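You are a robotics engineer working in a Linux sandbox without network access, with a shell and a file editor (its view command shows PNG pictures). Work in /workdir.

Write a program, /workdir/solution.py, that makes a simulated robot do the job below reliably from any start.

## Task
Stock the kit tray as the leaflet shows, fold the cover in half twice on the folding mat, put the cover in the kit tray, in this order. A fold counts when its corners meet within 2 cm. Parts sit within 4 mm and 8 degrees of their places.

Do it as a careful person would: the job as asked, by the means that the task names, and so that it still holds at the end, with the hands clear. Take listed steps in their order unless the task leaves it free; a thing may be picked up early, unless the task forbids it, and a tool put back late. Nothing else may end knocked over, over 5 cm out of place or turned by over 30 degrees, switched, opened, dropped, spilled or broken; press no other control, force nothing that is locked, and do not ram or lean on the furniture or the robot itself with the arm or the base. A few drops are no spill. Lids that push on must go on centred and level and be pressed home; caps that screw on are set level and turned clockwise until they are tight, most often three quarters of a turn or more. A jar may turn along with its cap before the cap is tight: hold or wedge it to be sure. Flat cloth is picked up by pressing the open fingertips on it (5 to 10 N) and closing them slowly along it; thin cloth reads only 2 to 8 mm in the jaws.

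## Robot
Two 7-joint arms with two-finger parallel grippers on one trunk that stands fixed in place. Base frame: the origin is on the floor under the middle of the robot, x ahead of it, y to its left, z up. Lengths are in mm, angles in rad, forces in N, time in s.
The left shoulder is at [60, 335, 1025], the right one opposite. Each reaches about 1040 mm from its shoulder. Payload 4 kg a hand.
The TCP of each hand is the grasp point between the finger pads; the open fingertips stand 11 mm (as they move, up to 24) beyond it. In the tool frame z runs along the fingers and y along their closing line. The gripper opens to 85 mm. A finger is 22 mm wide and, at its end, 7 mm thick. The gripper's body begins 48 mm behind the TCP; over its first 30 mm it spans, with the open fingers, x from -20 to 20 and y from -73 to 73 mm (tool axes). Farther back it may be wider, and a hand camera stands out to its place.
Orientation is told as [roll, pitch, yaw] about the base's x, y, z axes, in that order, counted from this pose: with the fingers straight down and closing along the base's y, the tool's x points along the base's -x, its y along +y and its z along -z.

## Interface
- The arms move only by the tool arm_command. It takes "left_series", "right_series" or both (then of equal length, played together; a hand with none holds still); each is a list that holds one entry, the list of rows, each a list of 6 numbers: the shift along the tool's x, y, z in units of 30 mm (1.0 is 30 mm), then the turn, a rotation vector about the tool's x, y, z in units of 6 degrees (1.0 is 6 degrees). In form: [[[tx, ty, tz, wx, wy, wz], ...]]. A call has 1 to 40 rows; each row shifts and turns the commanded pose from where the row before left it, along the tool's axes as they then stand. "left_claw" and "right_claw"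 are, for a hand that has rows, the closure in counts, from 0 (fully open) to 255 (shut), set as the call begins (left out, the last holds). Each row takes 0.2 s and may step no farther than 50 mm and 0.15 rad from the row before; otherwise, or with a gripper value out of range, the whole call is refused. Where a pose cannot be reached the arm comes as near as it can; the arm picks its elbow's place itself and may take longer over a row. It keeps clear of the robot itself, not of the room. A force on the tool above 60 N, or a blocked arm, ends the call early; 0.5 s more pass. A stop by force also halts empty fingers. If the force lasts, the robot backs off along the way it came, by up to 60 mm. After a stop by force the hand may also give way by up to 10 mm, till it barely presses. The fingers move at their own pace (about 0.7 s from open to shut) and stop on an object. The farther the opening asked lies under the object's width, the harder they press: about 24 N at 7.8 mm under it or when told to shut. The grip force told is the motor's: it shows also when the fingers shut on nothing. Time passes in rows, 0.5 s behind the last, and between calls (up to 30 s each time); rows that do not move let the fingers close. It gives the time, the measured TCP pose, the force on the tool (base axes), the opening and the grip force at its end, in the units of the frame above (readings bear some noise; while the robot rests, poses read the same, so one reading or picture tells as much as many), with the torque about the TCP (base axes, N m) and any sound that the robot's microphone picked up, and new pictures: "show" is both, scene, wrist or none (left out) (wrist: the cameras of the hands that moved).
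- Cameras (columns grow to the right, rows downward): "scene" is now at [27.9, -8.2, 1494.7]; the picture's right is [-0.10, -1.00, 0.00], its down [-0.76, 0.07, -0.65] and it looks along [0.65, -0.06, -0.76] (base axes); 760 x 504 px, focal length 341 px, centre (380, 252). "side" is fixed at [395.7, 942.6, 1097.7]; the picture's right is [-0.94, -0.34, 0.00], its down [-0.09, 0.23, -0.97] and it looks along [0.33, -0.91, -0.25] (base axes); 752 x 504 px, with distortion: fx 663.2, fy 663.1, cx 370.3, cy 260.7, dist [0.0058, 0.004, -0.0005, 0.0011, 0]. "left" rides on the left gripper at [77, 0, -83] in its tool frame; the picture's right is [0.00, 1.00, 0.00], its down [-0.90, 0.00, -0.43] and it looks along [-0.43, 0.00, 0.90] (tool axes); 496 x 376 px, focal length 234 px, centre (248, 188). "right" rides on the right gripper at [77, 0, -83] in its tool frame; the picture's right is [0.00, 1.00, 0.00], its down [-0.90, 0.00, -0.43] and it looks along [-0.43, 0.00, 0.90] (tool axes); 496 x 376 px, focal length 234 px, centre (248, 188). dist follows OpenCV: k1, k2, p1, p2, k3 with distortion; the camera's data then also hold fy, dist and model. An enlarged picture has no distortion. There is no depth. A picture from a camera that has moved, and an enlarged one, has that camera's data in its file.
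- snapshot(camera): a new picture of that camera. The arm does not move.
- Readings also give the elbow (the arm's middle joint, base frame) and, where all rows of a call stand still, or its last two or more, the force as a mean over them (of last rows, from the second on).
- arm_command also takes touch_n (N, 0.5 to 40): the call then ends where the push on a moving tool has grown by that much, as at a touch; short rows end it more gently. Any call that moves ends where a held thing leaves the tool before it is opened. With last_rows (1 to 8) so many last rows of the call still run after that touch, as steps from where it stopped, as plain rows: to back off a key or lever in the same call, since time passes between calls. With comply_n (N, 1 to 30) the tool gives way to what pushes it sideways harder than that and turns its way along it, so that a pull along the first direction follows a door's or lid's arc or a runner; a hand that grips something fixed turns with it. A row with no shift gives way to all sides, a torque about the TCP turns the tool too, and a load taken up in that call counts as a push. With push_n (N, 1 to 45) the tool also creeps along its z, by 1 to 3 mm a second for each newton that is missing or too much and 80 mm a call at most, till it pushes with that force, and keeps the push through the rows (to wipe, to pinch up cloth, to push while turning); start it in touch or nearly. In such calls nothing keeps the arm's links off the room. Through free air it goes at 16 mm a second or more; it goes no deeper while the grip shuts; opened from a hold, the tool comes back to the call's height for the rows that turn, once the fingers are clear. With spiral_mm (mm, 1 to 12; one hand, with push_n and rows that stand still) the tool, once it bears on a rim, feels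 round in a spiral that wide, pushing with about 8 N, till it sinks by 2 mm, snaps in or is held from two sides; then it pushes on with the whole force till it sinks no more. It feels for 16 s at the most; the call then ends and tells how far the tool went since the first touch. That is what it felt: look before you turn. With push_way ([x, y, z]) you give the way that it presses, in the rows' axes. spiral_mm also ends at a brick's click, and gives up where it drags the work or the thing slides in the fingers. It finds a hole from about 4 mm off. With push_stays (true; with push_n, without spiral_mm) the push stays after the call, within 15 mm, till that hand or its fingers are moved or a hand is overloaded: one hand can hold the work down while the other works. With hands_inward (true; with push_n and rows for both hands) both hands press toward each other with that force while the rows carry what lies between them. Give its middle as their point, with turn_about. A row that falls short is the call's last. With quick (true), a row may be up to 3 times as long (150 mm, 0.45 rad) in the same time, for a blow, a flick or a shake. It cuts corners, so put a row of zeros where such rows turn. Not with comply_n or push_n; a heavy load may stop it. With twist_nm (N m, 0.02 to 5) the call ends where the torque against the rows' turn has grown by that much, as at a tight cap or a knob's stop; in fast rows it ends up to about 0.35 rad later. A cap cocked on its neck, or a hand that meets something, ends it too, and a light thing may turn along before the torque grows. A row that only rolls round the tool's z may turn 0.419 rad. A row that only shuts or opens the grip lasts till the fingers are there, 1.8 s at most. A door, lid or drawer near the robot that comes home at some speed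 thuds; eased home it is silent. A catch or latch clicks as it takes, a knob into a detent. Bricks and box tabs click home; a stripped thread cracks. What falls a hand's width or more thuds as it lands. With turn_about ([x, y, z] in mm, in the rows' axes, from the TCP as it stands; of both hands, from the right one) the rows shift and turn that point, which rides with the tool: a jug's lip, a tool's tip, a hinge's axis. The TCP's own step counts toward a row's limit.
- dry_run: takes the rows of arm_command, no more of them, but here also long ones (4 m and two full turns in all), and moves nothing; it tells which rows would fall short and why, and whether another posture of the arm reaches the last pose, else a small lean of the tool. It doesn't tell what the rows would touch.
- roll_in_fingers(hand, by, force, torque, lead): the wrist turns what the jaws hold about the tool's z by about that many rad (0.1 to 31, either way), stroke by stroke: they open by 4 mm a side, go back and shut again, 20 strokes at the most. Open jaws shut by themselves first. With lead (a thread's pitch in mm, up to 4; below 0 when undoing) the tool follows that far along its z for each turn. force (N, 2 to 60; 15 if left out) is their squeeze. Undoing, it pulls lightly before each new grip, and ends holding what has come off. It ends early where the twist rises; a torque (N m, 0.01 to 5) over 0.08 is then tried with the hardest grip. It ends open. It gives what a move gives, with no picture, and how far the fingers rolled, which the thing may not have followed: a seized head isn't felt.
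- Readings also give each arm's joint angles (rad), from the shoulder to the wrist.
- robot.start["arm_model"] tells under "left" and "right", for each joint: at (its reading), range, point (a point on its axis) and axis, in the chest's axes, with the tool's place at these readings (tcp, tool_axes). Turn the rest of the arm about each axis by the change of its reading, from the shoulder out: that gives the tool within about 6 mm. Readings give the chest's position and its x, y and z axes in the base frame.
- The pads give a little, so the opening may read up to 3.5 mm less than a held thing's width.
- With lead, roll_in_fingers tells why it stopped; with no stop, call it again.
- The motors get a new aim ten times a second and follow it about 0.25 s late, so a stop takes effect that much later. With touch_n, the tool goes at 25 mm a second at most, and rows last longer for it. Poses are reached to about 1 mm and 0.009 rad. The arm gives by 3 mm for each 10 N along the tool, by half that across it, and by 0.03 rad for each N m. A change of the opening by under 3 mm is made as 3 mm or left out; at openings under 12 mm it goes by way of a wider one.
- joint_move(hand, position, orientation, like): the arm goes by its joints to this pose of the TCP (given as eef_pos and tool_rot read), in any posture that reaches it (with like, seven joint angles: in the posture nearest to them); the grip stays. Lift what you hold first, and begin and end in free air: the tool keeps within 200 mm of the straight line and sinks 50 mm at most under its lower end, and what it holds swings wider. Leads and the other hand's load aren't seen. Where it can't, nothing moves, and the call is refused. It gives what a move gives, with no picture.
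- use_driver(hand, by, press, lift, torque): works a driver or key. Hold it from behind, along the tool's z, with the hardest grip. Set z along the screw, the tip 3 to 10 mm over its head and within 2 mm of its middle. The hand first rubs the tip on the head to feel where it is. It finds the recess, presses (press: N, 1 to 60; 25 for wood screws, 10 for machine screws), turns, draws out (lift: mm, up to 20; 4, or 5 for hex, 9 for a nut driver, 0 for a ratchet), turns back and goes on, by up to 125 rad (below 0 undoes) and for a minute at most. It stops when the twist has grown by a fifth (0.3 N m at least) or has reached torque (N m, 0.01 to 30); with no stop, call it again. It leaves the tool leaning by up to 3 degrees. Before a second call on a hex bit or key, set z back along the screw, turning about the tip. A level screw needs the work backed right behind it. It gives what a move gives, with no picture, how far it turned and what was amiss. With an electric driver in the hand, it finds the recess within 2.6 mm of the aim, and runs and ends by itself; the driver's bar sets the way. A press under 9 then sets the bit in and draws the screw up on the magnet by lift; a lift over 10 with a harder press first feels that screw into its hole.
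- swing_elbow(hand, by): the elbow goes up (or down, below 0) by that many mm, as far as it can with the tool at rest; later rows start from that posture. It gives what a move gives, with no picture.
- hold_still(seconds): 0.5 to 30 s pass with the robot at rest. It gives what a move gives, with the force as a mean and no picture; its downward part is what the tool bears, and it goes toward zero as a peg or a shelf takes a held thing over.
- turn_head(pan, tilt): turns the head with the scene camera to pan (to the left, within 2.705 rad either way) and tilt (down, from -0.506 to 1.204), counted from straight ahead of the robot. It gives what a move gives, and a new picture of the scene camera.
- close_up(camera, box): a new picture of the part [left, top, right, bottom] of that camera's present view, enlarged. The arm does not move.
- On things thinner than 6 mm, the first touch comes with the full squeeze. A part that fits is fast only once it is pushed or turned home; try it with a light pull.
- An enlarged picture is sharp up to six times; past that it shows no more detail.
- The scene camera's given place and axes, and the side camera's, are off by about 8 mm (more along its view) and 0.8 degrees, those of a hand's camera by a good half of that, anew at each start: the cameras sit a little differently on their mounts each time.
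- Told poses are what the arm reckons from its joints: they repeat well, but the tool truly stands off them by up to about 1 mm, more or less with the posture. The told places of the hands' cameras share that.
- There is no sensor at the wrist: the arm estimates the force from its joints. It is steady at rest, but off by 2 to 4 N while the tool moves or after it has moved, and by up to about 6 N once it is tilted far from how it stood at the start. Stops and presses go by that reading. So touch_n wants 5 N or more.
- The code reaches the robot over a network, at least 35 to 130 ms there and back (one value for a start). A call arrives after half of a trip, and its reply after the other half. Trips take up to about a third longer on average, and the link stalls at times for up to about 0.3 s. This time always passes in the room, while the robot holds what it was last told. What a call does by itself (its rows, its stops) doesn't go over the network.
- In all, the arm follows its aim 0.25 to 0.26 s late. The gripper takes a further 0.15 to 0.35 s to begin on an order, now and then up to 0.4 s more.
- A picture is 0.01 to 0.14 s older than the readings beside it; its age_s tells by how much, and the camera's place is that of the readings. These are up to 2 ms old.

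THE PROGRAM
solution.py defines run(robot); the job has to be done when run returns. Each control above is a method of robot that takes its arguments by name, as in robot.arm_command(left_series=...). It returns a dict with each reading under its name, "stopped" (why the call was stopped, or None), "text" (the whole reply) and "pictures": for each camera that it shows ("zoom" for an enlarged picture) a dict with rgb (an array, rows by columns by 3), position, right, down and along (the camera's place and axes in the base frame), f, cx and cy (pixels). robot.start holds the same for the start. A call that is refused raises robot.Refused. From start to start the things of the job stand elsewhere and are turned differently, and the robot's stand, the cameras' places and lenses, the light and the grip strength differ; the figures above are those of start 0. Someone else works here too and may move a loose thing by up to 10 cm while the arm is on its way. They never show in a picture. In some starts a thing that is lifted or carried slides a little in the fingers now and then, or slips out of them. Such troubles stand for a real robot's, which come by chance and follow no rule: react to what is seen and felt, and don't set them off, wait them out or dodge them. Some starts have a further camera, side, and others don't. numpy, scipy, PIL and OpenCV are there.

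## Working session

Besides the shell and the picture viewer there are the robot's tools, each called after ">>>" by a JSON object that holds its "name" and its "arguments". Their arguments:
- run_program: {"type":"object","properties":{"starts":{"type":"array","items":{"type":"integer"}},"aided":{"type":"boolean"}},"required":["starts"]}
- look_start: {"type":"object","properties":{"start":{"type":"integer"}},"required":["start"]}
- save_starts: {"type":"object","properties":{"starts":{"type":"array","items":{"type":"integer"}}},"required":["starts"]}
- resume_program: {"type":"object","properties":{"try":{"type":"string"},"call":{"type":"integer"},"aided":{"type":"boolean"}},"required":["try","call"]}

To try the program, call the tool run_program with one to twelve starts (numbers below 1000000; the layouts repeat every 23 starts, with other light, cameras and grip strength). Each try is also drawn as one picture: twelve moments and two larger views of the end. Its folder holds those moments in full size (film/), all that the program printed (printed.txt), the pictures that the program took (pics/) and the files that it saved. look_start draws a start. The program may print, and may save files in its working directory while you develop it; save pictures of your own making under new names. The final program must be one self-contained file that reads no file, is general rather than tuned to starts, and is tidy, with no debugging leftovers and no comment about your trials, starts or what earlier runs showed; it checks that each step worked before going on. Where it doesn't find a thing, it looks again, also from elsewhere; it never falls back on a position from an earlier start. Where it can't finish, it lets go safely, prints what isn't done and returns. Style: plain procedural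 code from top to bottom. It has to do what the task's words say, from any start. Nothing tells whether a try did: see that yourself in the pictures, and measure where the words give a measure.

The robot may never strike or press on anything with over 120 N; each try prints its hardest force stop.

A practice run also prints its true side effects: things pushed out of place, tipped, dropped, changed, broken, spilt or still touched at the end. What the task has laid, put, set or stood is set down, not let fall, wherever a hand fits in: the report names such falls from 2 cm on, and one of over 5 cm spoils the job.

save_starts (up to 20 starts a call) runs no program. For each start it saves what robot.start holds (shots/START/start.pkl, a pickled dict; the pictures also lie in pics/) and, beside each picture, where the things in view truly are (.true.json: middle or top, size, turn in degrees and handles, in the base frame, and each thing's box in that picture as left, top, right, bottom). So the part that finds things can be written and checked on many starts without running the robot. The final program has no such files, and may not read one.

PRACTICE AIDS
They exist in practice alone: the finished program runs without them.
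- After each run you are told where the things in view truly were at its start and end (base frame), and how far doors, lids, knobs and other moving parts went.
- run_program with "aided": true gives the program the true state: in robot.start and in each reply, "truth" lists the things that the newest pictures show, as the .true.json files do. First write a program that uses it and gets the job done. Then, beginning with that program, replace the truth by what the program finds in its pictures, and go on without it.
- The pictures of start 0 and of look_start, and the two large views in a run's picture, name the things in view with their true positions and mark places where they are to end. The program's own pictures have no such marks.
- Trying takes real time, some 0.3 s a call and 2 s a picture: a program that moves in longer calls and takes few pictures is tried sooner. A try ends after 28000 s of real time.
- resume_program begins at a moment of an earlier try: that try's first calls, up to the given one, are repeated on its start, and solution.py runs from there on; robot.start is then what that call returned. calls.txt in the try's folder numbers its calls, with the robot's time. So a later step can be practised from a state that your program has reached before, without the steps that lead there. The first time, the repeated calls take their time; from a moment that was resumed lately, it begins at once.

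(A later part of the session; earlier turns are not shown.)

```bash
cd /workdir; cat dev/dbg.py; for s in 159 160 161 162 163 165 166 167 168 169 170; do echo "== $s"; grep -E "^C (delta|corners|halves|again|not done)" runs/055_start$s/log.txt | cut -c1-220; done
```

```text
import time as _time, pickle as _pickle, json as _json
np.set_printoptions(precision=2, suppress=True, linewidth=220)
_D = {'n': 0, 'truth': {}}
def LOG(*a):
    with open('log.txt', 'a') as f: print(*a, file=f)
def cover():
    return _D['truth'].get('cover')
class Spy:
    def __init__(s, robot):
        s._r = robot; s.start = robot.start; s.Refused = robot.Refused
        for t in robot.start.get('truth') or []: _D['truth'][t['name']] = t
    def __getattr__(s, name):
        def call(**kw):
            _D['n'] += 1
            r = getattr(s._r, name)(**kw)
            hs = [h for h in ('left', 'right') if h + '_series' in kw or kw.get('hand') == h]
            o = {k: (round(v, 2) if isinstance(v, float) else v) for k, v in kw.items() if not k.endswith('_series') and k != 'push_way'}
            n = [len(kw[k][0]) for k in kw if k.endswith('_series')][:1]
            (hs or name == 'close_up') and LOG('#%d' % _D['n'], r.get('t', ''), name[:5], *n, *['%s=%s' % a for a in o.items()], *['|%s %s r%s F%s w%s e%d' % (h[0], r[h + '_eef_pos'], np.round(r[h + '_tool_rot'], 2).tolist(), r[h + '_force'], r[h + '_gripper_width'], r[h + '_elbow'][1]) for h in hs if h + '_eef_pos' in r])
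            if hs:
                for l in r['text'].split('\n'):
                    if not l.startswith(('t:', 'left_', 'right_', 'chest', 'head', 'left joints', 'right joints')): LOG('   !', l)
            for t in r.get('truth') or []: _D['truth'][t['name']] = t
            _D['all'] = r.get('truth')
            if room.get('held') and r.get('truth'):
                pl, fr = measured('right')
                for t in r['truth']:
                    if t['name'].endswith(room['held']['kind']) and norm(np.array(t['centre']) - pl) < 70: LOG('      inhand', fr.T @ (np.array(t['centre']) - pl), t['centre'], 'tilt', t.get('tilt'))
            c = cover()
            if c and c['own_corners'] != _D.get('lastc'):
                _D['lastc'] = c['own_corners']
                LOG('      cover', np.array(c['own_corners']).astype(int).tolist(), c['lies_open'], c['top_z'])
            if r.get('pictures'):
                with open('calls.jsonl', 'a') as f:
                    print(_json.dumps({'n': _D['n'], 'cams': list(r['pictures']), 'truth': r.get('truth'), 'tag': _D.get('tag'), 'now': {k: v for k, v in {**now, **r}.items() if k.startswith(('left_', 'right_'))}}), file=f)
            return r
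        return call
def TAG(*a):
    _D['tag'] = ' '.join(map(str, a)); LOG('==', *a)
def SHOW(robot, *hands):
    for h in hands: robot.snapshot(camera=h)
P = dict(inset=26, left=0.5, right=-4, slack=0, up=2, roll=1.45, bite=57, lay=('low', 0))
def C(robot, tag, *cams):
    for c in cams:
        if c == 't': zoom_on(robot, 'scene', room['scene'], at_level([room['tray'][:2] + d for d in ((-130, -170), (-130, 400), (180, 400), (180, -170))], 742))
        elif c != 'none': SHOW(robot, c)
    if not cams: zoom_on(robot, 'scene', room['scene'], at_level([room['mat'][:2] + d for d in ((-300, -330), (-300, 260), (220, 260), (220, -330))], 742))
    if not cover(): return True
    o = np.array(cover()['own_corners'])
    D = np.linalg.norm(o[:, None] - o, axis=-1)[np.triu_indices(4, 1)]
    LOG('C', tag, '#%d' % _D['n'], round(opening('left'), 1), round(opening('right'), 1), o.astype(int).tolist(), np.sort(D).astype(int).tolist())
    return True

def MARK():
    if cover():
        o = np.array(cover()['own_corners']); _D['idx'] = [int(np.argmax((o - o.mean(0))[:, :2] @ w)) for w in ((-1, -1), (1, -1), (1, 1), (-1, 1))]
def DELTA(tag):
    if cover() and 'idx' in _D:
        o = np.array(cover()['own_corners'])[_D['idx']]
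        LOG('C delta', tag, 'acw' if (_D['idx'][1] - _D['idx'][0]) % 4 == 1 else 'cw', 'w%.1f' % opening('right'), '%d,%d' % tuple(o[0, :2]), *['%d,%d,%d' % tuple(p - o[0]) for p in o[1:]], 'gap %.0f' % np.linalg.norm(o[:, None] - o, axis=-1).max())
== 159
C halves [4, 3]
C delta laid 0 roll 0.35 lead -0 cw w2.4 661,254 11,7,5 0,7,2 -2,-3,15 gap 19
C corners [  1.7  -11.37] [[1.0, -2.0]] way [1.6 7.2] est 9.2
C delta seen cw w36.5 661,254 11,7,5 0,7,2 -2,-3,15 gap 19
C delta top pinch 1.9 cw w36.5 661,254 12,6,8 2,2,4 1,-22,17 gap 31
C corners [16.34  0.55] [[-1.0, -3.0]] way [-15.   -5.6] est 17.4
C delta seen cw w36.5 661,254 11,7,6 -1,6,2 12,10,20 gap 25
C delta top pinch 2.4 cw w36.5 661,254 11,7,7 0,6,2 21,1,17 gap 27
C corners [-6.81 -8.04] [[-1.0, -2.0]] way [8.  4.4] est 8.8
C delta seen cw w36.5 661,254 11,7,5 -1,7,1 -9,2,9 gap 21
C delta pinched cw w3.5 660,251 11,8,6 -1,7,1 -16,-13,11 gap 35
C delta end cw w85.1 719,-155 8,8,6 -5,8,2 -16,-20,17 gap 38
C corners [ 14.51 -22.88] [[21.0, -2.0]] way [ 8.8 19.2] est 22.3
C delta seen cw w85.1 719,-155 8,8,6 -5,8,2 -16,-20,17 gap 38
C delta top pinch 1.6 cw w1.6 720,-155 7,7,7 -5,7,1 -10,-35,18 gap 47
C corners [24.   -1.59] [[20.0, -2.0]] way [-2.  -2.8] est 4.1
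C delta seen cw w85.1 720,-155 7,8,5 -6,8,1 -6,9,12 gap 16
== 160
C halves [4, 2]
C delta laid 0 roll 0.35 lead 13 acw w2.4 665,191 7,17,0 7,16,2 6,15,7 gap 18
C delta laid 1 roll 0.58 lead -7 acw w2.4 662,192 10,19,2 4,9,0 2,8,5 gap 22
C corners [  4.61 -17.52] [[12.0, -4.0]] way [ 9.2 11.2] est 15.0
C delta seen acw w36.5 662,192 10,19,2 4,9,0 2,8,5 gap 22
C delta top pinch 2.4 acw w36.5 662,192 10,19,1 8,5,0 3,-13,8 gap 33
C corners [  4.45 -14.9 ] [[12.0, -4.0]] way [9.2 9.2] est 13.3
C delta seen acw w36.5 662,192 10,19,1 4,9,0 7,11,8 gap 21
C delta top pinch 2.9 acw w36.5 662,192 10,19,2 5,6,0 4,-15,12 gap 36
C corners [17.3  -8.82] [[12.0, -4.0], [5.0, -13.0]] way [-7.02  2.4 ] est 13.1
C delta seen acw w36.5 662,192 10,19,2 4,9,0 12,18,13 gap 25
C delta pinched acw w3.1 662,183 8,17,2 1,6,0 9,21,10 gap 25
C delta end acw w85.2 710,-226 4,12,3 -6,1,0 0,17,7 gap 18
C corners [12.12 -7.8 ] [[6.0, -19.0]] way [ -4.47 -13.4 ] est 13.1
C delta seen acw w85.2 710,-226 4,12,3 -6,1,0 0,17,7 gap 18
== 161
C halves [18, 3]
C again
C halves [2, 3]
C delta laid 0 roll 0.35 lead 0 cw w2.3 688,156 5,1,5 -9,2,1 -12,-10,8 gap 20
C corners [  2.31 -15.47] [[2.0, -2.0]] way [ 1.8 11.2] est 13.2
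C delta seen cw w36.3 688,156 5,1,5 -9,2,1 -12,-9,8 gap 20
C delta top pinch 3.2 cw w36.3 688,156 7,0,10 -8,-1,8 11,-15,20 gap 27
C corners [14.83  1.23] [[2.0, -3.0]] way [-10.6  -6. ] est 13.2
C delta seen cw w36.3 688,156 5,1,6 -9,2,2 4,12,10 gap 18
C delta pinched cw w6.4 688,154 4,1,5 -11,0,1 -8,-4,8 gap 16
C delta end cw w85.1 728,-254 1,-2,4 -13,0,0 -12,-3,7 gap 15
C corners [ 9.67 -6.75] [[7.0, -0.0]] way [-0.8  4.4] est 7.0
C delta seen cw w85.1 728,-254 1,-2,4 -13,0,0 -12,-3,7 gap 15
== 162
C halves [4, 4]
C delta laid 0 roll 0.35 lead 0 cw w2.3 684,106 1,-1,11 8,3,7 9,-11,10 gap 17
C corners [ 11.36 -18.52] [[2.0, -4.0]] way [-7.2 12.8] est 17.4
C delta seen cw w36.3 684,106 1,-1,11 8,3,7 9,-11,10 gap 17
C delta top pinch 2.1 cw w36.3 684,106 3,-3,15 11,0,11 12,-26,8 gap 30
C corners [  5.35 -10.02] [[3.0, -3.0]] way [-0.8  4.8] est 7.4
C delta seen cw w36.3 684,106 -1,0,8 5,5,6 2,-3,10 gap 11
C delta pinched cw w5.5 683,104 0,0,8 5,4,6 2,-8,11 gap 14
C delta end cw w84.9 703,-306 0,0,8 2,5,8 0,-22,3 gap 28
C corners [  6.82 -30.85] [[15.0, -7.0]] way [10.2 22. ] est 25.4
C delta seen cw w84.9 703,-306 0,0,8 2,5,8 0,-22,3 gap 28
C delta top pinch 2.1 cw w2.1 703,-306 0,0,9 2,5,8 7,-37,4 gap 42
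C corners [ 11.52 -29.14] [[16.0, -6.0]] way [ 6.  20.8] est 23.1
C delta seen cw w84.9 703,-306 0,0,8 2,5,8 5,-20,5 gap 25
C delta top pinch 2.8 cw w2.8 703,-306 0,0,11 2,5,10 11,-36,13 gap 42
C corners [ 24.83 -10.26] [[15.0, -5.0]] way [-7.6  3.2] est 10.9
C delta seen cw w85.1 703,-306 0,1,11 1,6,11 12,0,13 gap 18
== 163
C halves [4, 4]
C delta laid 0 roll 0.35 lead 0 acw w2.4 637,125 0,21,5 30,7,11 26,2,8 gap 34
C again
C halves [5, 3]
C delta laid 0 roll 0.35 lead 13 acw w2.4 678,139 7,19,4 8,6,13 4,13,17 gap 22
C delta laid 1 roll 0.58 lead 15 acw w2.4 683,144 7,18,4 3,-1,12 -2,5,16 gap 21
C delta laid 2 roll 0.85 lead -24 acw w2.4 690,153 8,18,4 1,-4,12 -14,-11,6 gap 36
C corners [  4.03 -37.59] [[25.0, -7.0], [16.0, -22.0]] way [18.6 28.8] est 37.4
C delta seen acw w36.4 690,154 8,17,5 1,-5,12 -14,-11,7 gap 36
C delta top pinch 2.0 acw w36.4 690,153 8,18,5 1,-6,11 -12,-29,8 gap 51
C corners [ 21.96 -16.49] [[26.0, -6.0], [15.0, -22.0]] way [0.53 8.  ] est 18.9
C delta seen acw w36.4 690,154 8,17,4 -1,-3,11 2,12,12 gap 23
C again
C halves [2, 3]
C again
C halves [2, 3]
C delta laid 0 roll 0.35 lead 0 acw w3.6 687,158 -8,-4,7 -2,-22,13 1,-13,10 gap 26
C corners [ 12.26 -20.04] [[3.0, -8.0]] way [-7.2 10.4] est 15.4
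C delta seen acw w36.4 687,158 -8,-3,7 -2,-22,13 1,-13,10 gap 26
C delta top pinch 2.0 acw w36.4 687,158 -7,-3,7 -2,-21,13 15,-17,9 gap 26
C corners [ 10.03 -13.75] [[2.0, -8.0]] way [-6.   3.6] est 9.8
C delta seen acw w36.4 687,158 -8,-3,7 -5,-19,12 2,-5,6 gap 23
C delta end acw w85.2 686,157 -7,-4,7 -3,-21,12 -1,-10,7 gap 24
C delta pinched acw w2.4 687,157 -8,-4,7 -3,-20,12 -9,-25,8 gap 28
C delta end acw w85.2 722,-249 -8,-2,6 -4,-18,12 -7,-28,5 gap 29
C corners [  5.69 -30.77] [[9.0, -3.0]] way [ 5.2 26. ] est 28.2
C delta seen acw w85.2 722,-249 -8,-2,6 -4,-18,12 -7,-28,5 gap 29
C delta top pinch 2.0 acw w2.0 722,-249 -8,-2,8 -4,-23,13 -4,-60,4 gap 60
C corners [  9.69 -15.55] [[8.0, -2.0]] way [ 0.4 11.2] est 13.3
C delta seen acw w85.2 722,-249 -8,-1,5 -6,-16,11 -5,-25,4 gap 26
C delta top pinch 3.2 acw w3.2 722,-249 -8,-2,6 -3,-19,12 -9,-39,4 gap 40
C corners [ 12.75 -10.69] [[8.0, -3.0]] way [-3.   5.2] est 8.8
C delta seen acw w84.8 722,-249 -8,-2,5 -7,-15,9 -4,-20,8 gap 22
== 165
C halves [3, 2]
C delta laid 0 roll 0.35 lead 11 acw w2.4 676,140 11,17,0 6,13,0 6,15,4 gap 20
C corners [ 8.84 -6.73] [[1.0, -17.0]] way [ -5.58 -11.8 ] est 12.4
C delta seen acw w36.4 676,140 11,17,0 6,13,0 6,15,4 gap 20
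C delta pinched acw w4.3 675,138 10,13,-2 6,9,0 4,2,2 gap 17
C delta end acw w85.3 723,-258 6,10,0 3,7,0 2,2,2 gap 12
C corners [  6.78 -15.63] [[8.0, -7.0]] way [3.6 6.8] est 8.9
C delta seen acw w85.3 723,-258 6,10,0 3,7,0 2,2,2 gap 12
C delta top pinch 3.6 acw w3.6 723,-258 6,9,0 4,7,1 7,-10,4 gap 19
C corners [  7.02 -14.93] [[7.0, -7.0]] way [2.4 6.4] est 8.4
C delta seen acw w85.3 723,-258 6,10,0 3,8,0 3,3,4 gap 12
C delta top pinch 2.0 acw w2.0 723,-258 7,10,0 4,9,0 3,-25,10 gap 37
C corners [  7.18 -11.47] [[7.0, -3.0]] way [2. 6.] est 8.0
C delta seen acw w84.8 723,-258 6,10,-1 2,11,-1 1,5,3 gap 12
C delta top pinch 2.0 acw w2.0 723,-258 6,10,0 5,9,2 -4,-20,10 gap 33
C corners [ 6.77 -4.61] [[7.0, -2.0]] way [2.4 0.4] est 2.4
C delta seen acw w85.3 723,-258 6,11,0 2,11,0 1,13,4 gap 14
== 166
C halves [3, 6]
C delta laid 0 roll 0.35 lead 13 acw w12.1 690,151 -3,14,2 -11,-3,-1 -7,3,7 gap 19
C delta laid 1 roll 0.59 lead 21 acw w11.5 697,158 -7,11,4 -21,-12,-2 -18,-7,4 gap 28
C delta laid 2 roll 0.97 lead -29 acw w4.0 708,168 -14,4,4 -39,-37,-2 -37,-30,3 gap 54
C again
C halves [3, 3]
C delta laid 0 roll 0.35 lead 0 cw w2.5 686,158 7,1,1 -3,4,1 -2,-7,16 gap 19
C corners [  3.18 -14.21] [[1.0, -3.0]] way [0.  9.6] est 11.8
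C delta seen cw w36.3 686,158 7,1,1 -3,4,1 -1,-6,16 gap 18
C delta top pinch 1.9 cw w36.3 686,158 8,1,1 -1,2,1 12,-20,22 gap 33
C corners [ 5.3  -8.92] [[0.0, -3.0]] way [-3.   4.4] est 8.1
C delta seen cw w36.3 686,158 7,1,1 -3,4,1 0,-1,17 gap 18
C delta pinched cw w4.0 686,157 7,2,1 -4,4,2 -2,-13,17 gap 24
C delta end cw w85.2 715,-253 2,-1,2 -8,1,2 -6,-19,16 gap 26
C corners [  8.33 -22.16] [[6.0, -3.0]] way [-0.4 17. ] est 19.2
C delta seen cw w85.2 715,-253 2,-1,2 -8,1,2 -6,-19,16 gap 26
C delta top pinch 2.5 cw w2.5 715,-253 3,-1,2 -7,-1,1 14,-32,25 gap 44
C corners [11.03 -6.28] [[5.0, -3.0]] way [-4.   0.8] est 6.6
C delta seen cw w85.2 715,-253 2,0,2 -8,0,2 -5,-3,17 gap 18
== 167
C halves [4, 3]
C delta laid 0 roll 0.35 lead 11 acw w2.7 676,140 6,17,-1 6,16,1 4,15,8 gap 18
C corners [ 9.07 -6.66] [[9.0, -1.0], [2.0, -17.0]] way [-1.09  3.6 ] est 17.8
C delta seen acw w36.5 676,140 6,17,-1 6,16,1 4,15,8 gap 18
C again
C halves [3, 3]
C delta laid 0 roll 0.35 lead -0 acw w2.3 686,142 11,16,0 4,16,0 -1,16,7 gap 19
C corners [ 3.28 -4.88] [[3.0, -3.0]] way [ 2.  -0.4] est 1.6
C delta seen acw w36.5 686,142 11,16,0 4,16,0 -1,16,7 gap 19
C delta end acw w85.1 686,141 11,16,0 4,17,0 -4,5,8 gap 20
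C delta pinched acw w3.0 686,141 11,16,0 4,16,0 -5,0,8 gap 24
C delta end acw w85.1 729,-250 9,16,1 2,17,0 -7,3,6 gap 21
C corners [  2.24 -20.11] [[9.0, -4.0]] way [ 8.8 14. ] est 17.4
C delta seen acw w85.1 729,-250 9,16,1 2,17,0 -7,3,6 gap 21
C delta top pinch 3.0 acw w3.0 729,-251 9,16,0 3,11,3 -4,-9,7 gap 29
C corners [11.29 -9.71] [[8.0, -7.0]] way [-0.8  0.8] est 4.0
C delta seen acw w85.1 729,-251 8,17,1 0,15,1 1,14,11 gap 19
== 168
C halves [4, 3]
C delta laid 0 roll 0.35 lead 0 cw w2.8 673,209 1,0,6 0,2,11 -2,-10,5 gap 14
C corners [  2.64 -14.92] [[3.0, -5.0]] way [2.8 8.2] est 10.2
C delta seen cw w35.6 673,209 1,1,6 0,2,11 -2,-10,5 gap 14
C delta top pinch 1.6 cw w35.6 673,209 1,0,7 1,1,13 8,-18,8 gap 21
C corners [ 9.83 -2.67] [[2.0, -5.0]] way [-5.4 -4.8] est 7.9
C delta seen cw w35.6 673,208 1,2,5 0,4,12 14,0,6 gap 16
C delta end cw w85.2 673,207 1,1,4 -1,4,10 1,-10,5 gap 15
C delta pinched cw w2.5 673,207 1,1,7 -2,1,10 0,-22,6 gap 23
C delta end cw w84.9 711,-205 0,1,7 -2,0,13 -3,-29,3 gap 31
C corners [  6.49 -31.29] [[9.0, -6.0]] way [ 4.4 23.6] est 25.7
C delta seen cw w84.9 711,-205 0,1,7 -2,0,13 -3,-29,3 gap 31
C delta top pinch 4.0 cw w4.0 711,-205 1,1,8 -1,1,14 4,-35,5 gap 37
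C corners [  6.59 -27.1 ] [[9.0, -6.0]] way [ 4.4 19.4] est 21.5
C delta seen cw w85.2 711,-204 0,0,7 -2,1,13 -3,-30,3 gap 33
C delta top pinch 1.9 cw w1.9 712,-204 -1,1,7 -2,0,13 -3,-35,3 gap 36
C corners [18.22  4.43] [[9.0, -2.0]] way [-7.6 -8. ] est 11.3
C delta seen cw w84.9 712,-204 -1,1,3 -4,4,8 4,9,5 gap 11
== 169
C halves [4, 3]
C delta laid 0 roll 0.35 lead -0 cw w2.3 673,205 -1,2,3 -7,2,4 -6,-11,2 gap 14
C corners [  0.7  -18.74] [[2.0, -6.0]] way [ 3.6 11.2] est 13.3
C delta seen cw w36.4 673,205 -1,2,3 -7,2,4 -6,-10,2 gap 13
C delta top pinch 2.1 cw w36.4 673,205 1,1,6 -6,-2,7 1,-19,4 gap 20
C corners [ 3.22 -0.78] [[4.0, -2.0]] way [ 3.  -3.2] est 1.6
C delta seen cw w36.4 673,205 0,3,3 -6,2,3 -4,7,4 gap 9
C delta pinched cw w2.9 673,204 0,0,3 -7,-2,4 -6,-13,2 gap 14
C delta end cw w84.8 753,-188 -3,0,3 -10,0,4 -13,-12,0 gap 18
C corners [  4.5 -18.9] [[7.0, -9.0]] way [4.  8.4] est 10.6
C delta seen cw w84.8 753,-188 -3,0,3 -10,0,4 -13,-12,0 gap 18
C delta top pinch 2.9 cw w2.9 753,-189 -2,0,7 -8,-1,8 8,-18,6 gap 23
C corners [ 6.99 -7.43] [[9.0, -6.0]] way [ 3.6 -0.8] est 2.0
C delta seen cw w85.3 753,-188 -3,0,4 -10,0,5 9,-9,5 gap 21
== 170
C halves [3, 3]
C delta laid 0 roll 0.35 lead -0 cw w3.5 646,251 1,-2,2 -9,-9,9 -9,-23,11 gap 27
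C corners [  0.4 -20.9] [[10.0, -1.0], [3.0, -12.0]] way [ 8.24 18.  ] est 22.2
C delta seen cw w35.7 646,251 1,-2,2 -8,-8,12 -9,-21,9 gap 25
C delta top pinch 2.3 cw w35.7 646,251 1,-2,2 -8,-13,14 0,-37,17 gap 41
C corners [  6.76 -12.52] [[10.0, -1.0]] way [5.2 9.6] est 12.0
C delta seen cw w35.7 646,251 1,-2,2 -9,-9,11 -4,-13,12 gap 18
C delta top pinch 3.2 cw w35.7 646,251 1,-2,2 -9,-9,12 0,-24,14 gap 28
C corners [14.4   3.53] [[10.0, -0.0], [1.0, -10.0]] way [-6.67 -6.  ] est 18.4
C delta seen cw w35.7 646,251 1,-1,2 -9,-7,9 2,6,11 gap 17
C delta top pinch 2.9 cw w35.7 646,251 1,-2,2 -9,-7,11 2,-11,13 gap 17
C corners [6.92 1.2 ] [[1.0, -6.0]] way [-3.6 -9.2] est 9.1
C delta seen cw w35.7 646,251 0,0,2 -10,-4,8 -4,1,8 gap 13
C delta pinched cw w6.7 645,247 0,-1,2 -11,-8,6 -4,-1,9 gap 15
C delta end cw w85.3 712,-171 -1,-3,0 -9,-15,14 -7,-5,13 gap 22
C corners [ 8.58 -3.79] [[12.0, -2.0]] way [5.2 0. ] est 3.8
C delta seen cw w85.3 712,-171 -1,-3,0 -9,-15,14 -7,-5,13 gap 22
```

```bash
cd /workdir/dev; for f in t_skew.py t_shear.py t_strip.py t_asym.py t_face2.py exp15.py; do echo "--- $f"; cat $f; done; sed -n '/== fold 1/,/== match/p' ../runs/055_start165/log.txt | cut -c1-260 | head -80
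```

```text
--- t_skew.py
import pickle,numpy as np
D=pickle.load(open('/tmp/flat.pkl','rb'))
rows=[]
for e in D:
    o=e['flat'];idx=e['idx'];h=e['hang'];s=e['strip']
    face='acw' if (idx[1]-idx[0])%4==1 else 'cw '
    d=np.linalg.norm(o[0]-o[2])-np.linalg.norm(o[1]-o[3])
    rows.append('%s %-8s diag %+4.0f z %s  hang y: L%+3d R%+3d x: L%+3d R%+3d strip shear L%+3d R%+3d'%(face,e['run'],d,(o[:,2]-743).astype(int).tolist(),h[2,1]-h[3,1],h[1,1]-h[0,1],h[2,0]-h[3,0],h[1,0]-h[0,0],s[2,1]-s[3,1],s[1,1]-s[0,1]))
print('\n'.join(sorted(rows)))
--- t_shear.py
from allenv import *
import pickle
D=pickle.load(open('/tmp/flat.pkl','rb'))
out=[];F=[];Ls=[]
for e in D:
    G['room'].clear(); G['room'].update(e['room']); room=G['room']
    pic=developed('scene',e['strip_pic']); s=e['strip']; idx=e['idx']
    face='acw' if (idx[1]-idx[0])%4==1 else 'cw '
    low, high = room["mat"][:2] - MAT_SIZE / 2 - 40, room["mat"][:2] + MAT_SIZE / 2 + 70
    o=cover_outline(pic,low,high); c=corners_of(o)
    if not is_rectangle(o,COVER_SIZE/(2,1)): continue
    r=[]
    for k,way in ((0,np.pi/2),(3,-np.pi/2)):
        rr=[]
        for dx in (25,45,65):
            side=unit(c[1 if k==0 else 2]-c[k])
            t,w=near_edges(pic,np.r_[c[k]+dx*side,way],(-20,-10),(25,10)); rr.append(t-w)
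        r.append(rr)
    fl=cover_outline(developed('scene',e['scene']),low,high); fc=corners_of(fl)
    dg=norm(fc[0]-fc[2])-norm(fc[1]-fc[3])
    r=np.array(r)
    out.append((np.mean(r[0]-r[1]),'%s %-8s shear R%+3d L%+3d | R %s L %s | diff %+5.1f diag %+5.1f'%(face,e['run'],s[1,1]-s[0,1],s[2,1]-s[3,1],r[0].round(1),r[1].round(1),np.mean(r[0]-r[1]),dg)))
for d,l in sorted(out): print(l)
--- t_strip.py
from allenv import *
import pickle
D=pickle.load(open('/tmp/flat.pkl','rb'))
F=[];Ls=[]
side=int(sys.argv[1])
for e in D:
    G['room'].clear(); G['room'].update(e['room']); room=G['room']
    pic=developed('scene',e['strip_pic']); s=e['strip']; a,b=((0,1),(3,2))[side]
    c=vec(490,s[[a,b],1].mean())
    grid=lattice(c-(50,55),c+(50,55),0.5)
    im=np.clip(plan_view(pic,grid,mat_top()+2)[::-1,::-1,::-1]*1.2,0,255).astype(np.uint8).copy()
    for k,col in ((a,(0,0,255)),(b,(255,0,0))):
        p=on_level(pic,project(pic,s[k]),mat_top()+2)[:2]
        q=((c+(50,55)-p)/0.5).astype(int); cv2.circle(im,(int(q[1]),int(q[0])),3,col,1)
    pk=e.get('packet')
    F.append(im); Ls.append(e['run'][1:]+(' %d,%d,%d'%tuple(pk[b]-pk[a]) if pk is not None else ''))
sheet(F,'/tmp/a.png',9,1.0,labels=Ls)
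--- t_asym.py
import sys,glob,re,numpy as np
def pts(l): return np.array(eval(re.search(r'\[\[.*?\]\]',l).group(0)),float)
for pat in sys.argv[1:]:
  for d in sorted(glob.glob('/workdir/runs/%s*'%pat)):
    try: L=open(d+'/log.txt').read().split('\n')
    except OSError: continue
    for i,l in enumerate(L):
        if l.startswith('C flat'):
            o=pts(l); c=o.mean(0)
            idx=[int(np.argmax((o-c)[:,:2]@w)) for w in ((-1,-1),(1,-1),(1,1),(-1,1))]  # NR FR FL NL
            cur=o[idx]; out={}; al=[]; last=None; hang=None
            for k in range(i+1,min(i+60,len(L))):
                s=L[k]
                if s.startswith(('C strip','== spread')): break
                if s.startswith('C along'): v=re.findall(r'\[(.*?)\]',s)[1].split(); al.append(float(v[1])-float(v[0]))
                if s.startswith('#') and 'push_n' in s and 'claw=255' not in s: last=s
                if s.startswith('#') and 'push_n' in s and 'claw=255' in s and L[k+1].startswith('      cover'):
                    h='L' if '|l' in s else 'R'; new=pts(L[k+1])[idx]; n,f=(3,2) if h=='L' else (0,1)
                    r=re.search(r' r\[(.*?)\] F\[(.*?)\] w(\S+)',last); r2=re.search(r' r\[(.*?)\] F\[(.*?)\] w(\S+)',s)
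                    p=np.array(eval(re.search(r'\|. (\[.*?\])',last)[1])); p2=np.array(eval(re.search(r'\|. (\[.*?\])',s)[1]))
                    out[h]='%s near%+3d far%+3d dx%+.1f pit %5s>%5s rol %5s F%s w%s'%(h,new[n,0]-cur[n,0],cur[f,0]-new[f,0],p2[0]-p[0],r[1].split(',')[1].strip(),r2[1].split(',')[1].strip(),r[1].split(',')[0],r[2].replace(' ',''),r2[3]); cur=new
                if s.startswith('      cover') and hang is None and pts(s)[:,2].min()>750 and len(out)==2: hang=pts(s)[idx]
            if hang is not None and len(al)==2: print(d[14:].replace('_start','/'),'hang L%+3d R%+3d'%(hang[3,2]-hang[2,2],hang[0,2]-hang[1,2]),'len %d %d'%tuple(al),'|',out['L'],'|',out['R'])
--- t_face2.py
import sys,glob,re,numpy as np
def pts(l): return np.array(eval(re.search(r'\[\[.*?\]\]',l).group(0)),float)
rows=[]
for pat in sys.argv[1:]:
  for d in sorted(glob.glob('/workdir/runs/%s*'%pat)):
    try: L=open(d+'/log.txt').read().split('\n')
    except OSError: continue
    e=None
    for l in L:
        if l.startswith('C flat'):
            o=pts(l); c=o.mean(0)
            idx=[int(np.argmax((o-c)[:,:2]@w)) for w in ((-1,-1),(1,-1),(1,1),(-1,1))]
            o=o[idx]
            e=dict(run=d[14:].replace('_start','/'),face='acw' if (idx[1]-idx[0])%4==1 else 'cw ',idx=idx,flat=o,diag=np.linalg.norm(o[0]-o[2])-np.linalg.norm(o[1]-o[3])); rows.append(e)
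        if e is None: continue
        if l.startswith('C strip'): e['strip']=pts(l)[idx]
        if l.startswith('C packet'): e['packet']=pts(l)[idx]
        m=re.match(r'C delta laid \d roll (\S+)',l)
        if m: e['roll']=m.group(1)
f=lambda v:'%+3d,%+3d,%+3d'%tuple(v)
for e in sorted(rows,key=lambda e:(e['face'],e['run'])):
    if 'strip' not in e: continue
    s=e['strip']; t='%s %-8s i%d diag%+3d strip R %s L %s'%(e['face'],e['run'],e['idx'][0],e['diag'],f(s[1]-s[0]),f(s[2]-s[3]))
    if 'packet' in e and np.linalg.norm(e['packet'][0]-e['packet'][3])<100:
        p=e['packet']; t+=' | roll %s FR-NR %s FL-NL %s FL-FR %s gap %d'%(e.get('roll','-'),f(p[1]-p[0]),f(p[2]-p[3]),f(p[2]-p[1]),np.linalg.norm(p[:,None]-p,axis=-1).max())
    print(t)
--- exp15.py


class Timeout(Exception):
    pass


def TAG(*a):
    _D['tag'] = ' '.join(map(str, a)); LOG('==', *a)
    if a[0] == 'spread' and now['t'] > 620 - 80 * (a[1] == 0): raise Timeout


def run(robot):
    robot = Spy(robot); begin(robot)
    survey(robot); room['parts'] = []
    try:
        park(robot); feel_edge(robot)
        room["scene"] = developed("scene", face_head(robot, room["mat"][:2] - vec(0, 100)))
        LOG('ROOM', {k: v for k, v in room.items() if k not in ('arm_model', 'scene')})
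        for attempt in range(5):
            if attempt:
                if now['t'] > 520: break
                LOG('C again'); give_up_hold(robot); fetch_back(robot)
            corners = fold_cover(robot, 16)
            corners = None if corners is None else stow_cover(robot, corners)
            if corners is not None:
                LOG('C accepted', match_corners(robot, "right", corners, 14))
    except (RuntimeError, Timeout) as e:
        print('not done', e)
== fold 1
#255 422.1 arm_c 14 left_claw=147 right_claw=147 |l [694.6, 321.4, 924.2] r[0.0, 0.0, 1.64] F[-0.6, -0.4, 1.1] w35.6 e367 |r [714.1, -44.2, 925.7] r[-0.01, -0.07, 1.64] F[-1.5, 0.6, 2.9] w35.6 e-184
C along [695.3 307.2] 0.06 [-176.  179.]
C along [713.81 -28.65] 0.06 [-175.   181.5]
#258 423.9 arm_c 5 left_claw=147 |l [695.0, 321.9, 773.7] r[0.0, 0.0, 1.63] F[-1.1, -1.8, 1.4] w35.6 e373
#259 425.9 arm_c 7 push_n=9.4 |l [695.7, 321.3, 766.7] r[0.0, 0.0, 1.63] F[-4.5, -1.0, 10.0] w36.4 e373
      cover [[519, 338, 743], [549, -77, 753], [875, -34, 776], [862, 347, 760]] 0.96 776.0
#260 427.8 arm_c 4 push_n=9.4 left_claw=255 |l [697.6, 321.4, 768.1] r[-0.01, -0.0, 1.63] F[-0.3, 0.1, 9.6] w2.4 e372
      cover [[538, 346, 743], [546, -71, 753], [882, -54, 757], [848, 352, 760]] 0.94 766.0
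#261 429.4 arm_c 5 right_claw=147 |r [718.4, -42.2, 775.1] r[0.0, -0.06, 1.64] F[-0.7, 2.3, 2.9] w35.6 e-175
#262 431.4 arm_c 7 push_n=10.9 |r [718.4, -42.6, 766.9] r[0.0, -0.05, 1.64] F[-2.7, -0.2, 10.9] w36.4 e-174
#263 433.9 arm_c 4 push_n=10.9 right_claw=255 |r [719.5, -41.1, 767.9] r[-0.0, -0.05, 1.64] F[0.0, 1.3, 10.0] w2.4 e-174
      cover [[537, 343, 743], [565, -73, 753], [877, -62, 744], [848, 352, 761]] 0.91 761.0
#264 437.5 arm_c 11 |l [696.5, 322.3, 967.9] r[0.01, 0.0, 1.63] F[-0.9, -2.9, 0.2] w2.4 e364 |r [716.3, -42.6, 967.7] r[-0.14, -0.05, 1.64] F[-0.6, 2.2, 3.4] w2.4 e-182
      cover [[699, 349, 783], [698, -57, 784], [747, -61, 786], [717, 343, 788]] 0.09 957.0
#265 441.3 arm_c 16 |l [438.2, 371.9, 876.6] r[-0.0, 0.0, 1.57] F[-0.6, -1.0, -0.2] w2.4 e397 |r [438.2, 10.9, 876.8] r[-0.0, -0.01, 1.57] F[-1.3, 1.3, 1.9] w2.4 e-152
      cover [[443, 399, 692], [403, -7, 696], [455, -12, 694], [459, 391, 697]] 0.11 867.0
#266 444.5 arm_c 13 |l [631.8, 372.4, 778.1] r[-0.0, 0.0, 1.57] F[-0.9, -1.4, 0.7] w2.4 e408 |r [631.6, 10.1, 778.1] r[0.01, -0.0, 1.57] F[-0.6, 2.7, 0.8] w2.4 e-127
      cover [[480, 401, 729], [475, -14, 750], [478, -20, 740], [486, 396, 726]] 0.47 769.0
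#267 446.2 arm_c 3 left_claw=165 right_claw=165 |l [632.4, 372.4, 778.2] r[-0.0, 0.0, 1.57] F[-1.9, -0.5, -0.2] w30.4 e408 |r [631.3, 10.2, 777.9] r[0.0, 0.01, 1.57] F[0.6, 1.5, 0.9] w30.4 e-126
      cover [[480, 401, 729], [475, -13, 750], [478, -20, 740], [485, 396, 727]] 0.49 756.0
#268 447.4 arm_c 3 |l [632.3, 372.4, 867.2] r[0.0, -0.0, 1.56] F[-0.6, -0.8, -0.2] w30.4 e403 |r [632.9, 10.1, 866.9] r[-0.0, 0.0, 1.56] F[-0.1, 2.0, 2.4] w30.4 e-138
#269 450.5 arm_c 12 left_claw=147 right_claw=147 |l [428.7, 600.1, 999.7] r[0.0, 0.0, -3.14] F[-0.8, -1.6, -0.2] w36.4 e422 |r [430.3, -299.4, 999.3] r[-0.0, 0.0, -3.14] F[1.0, 2.4, 2.6] w36.4 e-351
#270  close camera=scene box=[183, 182, 446, 347]
#271  close camera=scene box=[33, 144, 563, 463]
#272  close camera=scene box=[199, 195, 465, 370]
C strip #272 36.4 36.4 [[480, 401, 729], [475, -13, 750], [478, -20, 740], [485, 396, 727]] [7, 12, 409, 414, 416, 421]
== fold 2
C quad [[460, -20], [642, -11], [644, 395], [463, 401]] [ 8.51 -6.54  7.47  7.16] ragged 14.8
#273  close camera=scene box=[183, 182, 446, 347]
C halves [3, 2]
#274 454.1 arm_c 13 left_claw=147 |l [618.1, 191.8, 952.5] r[-0.0, -0.0, 3.14] F[-0.9, -2.0, 0.5] w36.4 e272
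C along [504.4  190.43] 1.56 [-208.   209.5]
C along [617.58 192.22] 1.56 [-207.5  204.5]
C along [617.58 192.22] 0 [-60.  24.]
#276 461.3 arm_c 29 right_claw=87 |r [446.7, 205.9, 745.4] r[1.2, -0.0, -1.57] F[0.2, 1.7, 3.0] w56.4 e55
#277 464.1 arm_c 11 |r [483.9, 207.4, 785.3] r[1.2, -0.0, -1.57] F[-2.5, 3.0, 1.8] w56.4 e40
      cover [[479, 398, 728], [475, -12, 750], [477, -19, 740], [483, 393, 726]] 0.49 762.0
#278 465.1 arm_c 2 right_claw=135 |r [478.5, 207.3, 777.6] r[1.2, 0.0, -1.57] F[-0.2, 1.3, 2.3] w40.5 e42
#279 466.1 arm_c 2 right_claw=177 |r [474.7, 207.4, 772.0] r[1.2, -0.0, -1.57] F[-0.1, 2.1, 2.8] w26.5 e45
      cover [[479, 398, 728], [475, -12, 750], [477, -19, 740], [482, 393, 726]] 0.5 761.0
#280 467.6 arm_c 2 right_claw=216 |r [471.6, 206.7, 766.1] r[1.2, 0.0, -1.57] F[-0.9, 2.1, 4.1] w13.2 e46
#281 468.6 arm_c 2 right_claw=255 |r [469.4, 207.8, 759.4] r[1.21, -0.0, -1.57] F[-1.3, 2.2, 2.6] w2.4 e50
      cover [[479, 398, 729], [474, -12, 750], [477, -18, 740], [482, 394, 727]] 0.5 760.0
#282 469.3 arm_c 1 |r [469.5, 207.8, 759.8] r[1.21, -0.0, -1.57] F[-1.1, 2.2, 2.6] w2.4 e50
#283 470.9 arm_c 5 left_claw=147 |l [615.8, 194.7, 773.2] r[0.0, 0.0, 3.14] F[0.5, -1.5, 0.4] w36.4 e262
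#284 472.9 arm_c 7 push_n=8.4 |l [616.2, 194.3, 767.0] r[0.0, 0.0, 3.14] F[-2.6, 0.2, 8.8] w36.4 e260
#285 479.0 arm_c 4 push_n=8.4 left_claw=255 |l [618.4, 192.7, 768.3] r[0.01, 0.01, 3.13] F[-1.0, -0.2, 7.3] w2.4 e261
      cover [[480, 392, 739], [483, -6, 752], [482, -14, 743], [479, 392, 732]] 0.47 761.0
#286 482.2 arm_c 13 |l [658.1, 200.5, 980.5] r[-0.01, -0.01, 3.13] F[-2.1, -0.6, 0.4] w2.4 e272 |r [510.6, 199.6, 972.7] r[1.25, 0.0, -1.56] F[-1.0, 1.5, 2.4] w2.4 e-31
      cover [[475, 219, 811], [503, 164, 779], [507, 185, 763], [483, 217, 809]] 0.09 973.0
#287 483.5 swing hand=right by=300 |r [510.5, 199.6, 972.3] r[1.25, 0.0, -1.56] F[-1.0, 2.5, 4.0] w2.4 e-21
   ! right hand out of reach, approached as far as the arm can: row 1
      cover [[473, 225, 811], [506, 157, 779], [509, 180, 762], [482, 220, 808]] 0.09 973.0
#288 491.2 arm_c 34 |l [436.8, 343.9, 835.2] r[0.0, -0.01, -1.58] F[-0.2, -2.2, 0.8] w2.4 e304 |r [437.4, 196.7, 822.0] r[1.25, 0.0, -0.01] F[-2.0, 2.3, 1.7] w2.4 e-401
      cover [[421, 163, 661], [479, 198, 628], [456, 202, 611], [425, 174, 657]] 0.09 825.0
#289 492.3 swing hand=right by=300 |r [436.9, 196.5, 822.2] r[1.25, 0.0, -0.0] F[-2.8, 1.0, 3.2] w2.4 e-399
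   ! right hand out of reach, approached as far as the arm can: row 1
      cover [[420, 163, 661], [481, 198, 628], [460, 203, 611], [425, 175, 657]] 0.09 826.0
#290 496.5 arm_c 18 |l [670.6, 344.9, 780.1] r[-0.0, 0.0, -1.58] F[-0.3, -2.5, 1.0] w2.4 e298 |r [670.0, 198.7, 771.0] r[0.98, 0.29, -0.19] F[-3.8, 3.1, 2.7] w2.4 e-242
      cover [[487, 186, 746], [503, 182, 743], [487, 192, 741], [490, 187, 741]] 0.25 779.0
#291 498.8 swing hand=right by=300 |r [670.0, 198.7, 771.4] r[0.98, 0.29, -0.19] F[-2.2, 2.5, 1.2] w2.4 e-166
   ! right hand out of reach, approached as far as the arm can: row 1
      cover [[488, 185, 746], [503, 182, 743], [487, 192, 741], [490, 186, 741]] 0.25 780.0
#292 504.0 arm_c 22 |l [835.2, 195.4, 779.9] r[0.07, 0.23, -3.01] F[-2.1, -1.5, -0.7] w2.4 e261 |r [696.5, 175.0, 770.8] r[0.96, 0.29, -1.64] F[0.4, 1.8, 2.2] w2.4 e72
      cover [[648, 344, 747], [644, 328, 744], [652, 346, 743], [648, 342, 743]] 0.25 778.0
#293 509.2 swing hand=right by=300 |r [696.4, 174.9, 771.6] r[0.96, 0.29, -1.64] F[0.1, 2.9, 2.1] w2.4 e3
   ! right hand out of reach, approached as far as the arm can: row 1
#294 510.1 arm_c 2 |l [836.6, 173.7, 779.5] r[0.05, 0.25, 3.14] F[-1.5, 1.0, 2.2] w2.4 e252 |r [696.8, 170.9, 770.7] r[0.97, 0.29, -1.77] F[0.0, 2.7, 1.5] w2.4 e6
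      cover [[670, 346, 747], [665, 331, 744], [675, 348, 743], [671, 344, 743]] 0.25 778.0
#295 513.5 arm_c 14 |l [833.5, -22.2, 778.3] r[0.19, 0.4, -3.11] F[-2.4, -0.1, 1.0] w2.4 e161 |r [696.3, -25.6, 771.8] r[0.97, 0.29, -1.77] F[0.9, 4.8, 2.2] w2.4 e-51
      cover [[682, 155, 747], [676, 140, 743], [687, 157, 743], [682, 153, 743]] 0.25 778.0
#296  close camera=scene box=[183, 182, 446, 347]
C delta laid 0 roll 0.35 lead 11 acw w2.4 676,140 11,17,0 6,13,0 6,15,4 gap 20
#297 515.4 arm_c 3 left_claw=165 right_claw=213 |l [833.6, -22.4, 778.3] r[0.19, 0.39, -3.11] F[-1.6, 0.0, 0.7] w30.0 e161 |r [696.0, -24.6, 771.2] r[0.97, 0.29, -1.77] F[-0.1, 3.0, 2.7] w13.6 e-49
      cover [[682, 155, 747], [676, 140, 743], [687, 157, 743], [682, 154, 743]] 0.25 771.0
#298 518.3 arm_c 11 |l [833.5, -21.5, 877.9] r[0.19, 0.39, -3.11] F[-0.1, -2.7, 1.0] w30.4 e166 |r [635.6, -24.7, 871.1] r[0.97, 0.29, -1.77] F[1.1, 2.1, 0.7] w13.6 e-71
      cover [[682, 155, 747], [676, 140, 743], [687, 157, 743], [682, 153, 743]] 0.26 759.0
#299 523.8 arm_c 18 left_claw=147 right_claw=147 |l [431.9, 599.6, 998.6] r[-0.0, 0.01, 3.14] F[-0.5, -2.0, 1.2] w36.4 e422 |r [430.0, -299.5, 999.9] r[-0.0, 0.0, -3.14] F[-0.3, 2.7, 3.2] w36.4 e-343
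#300  close camera=scene box=[183, 182, 446, 347]
```

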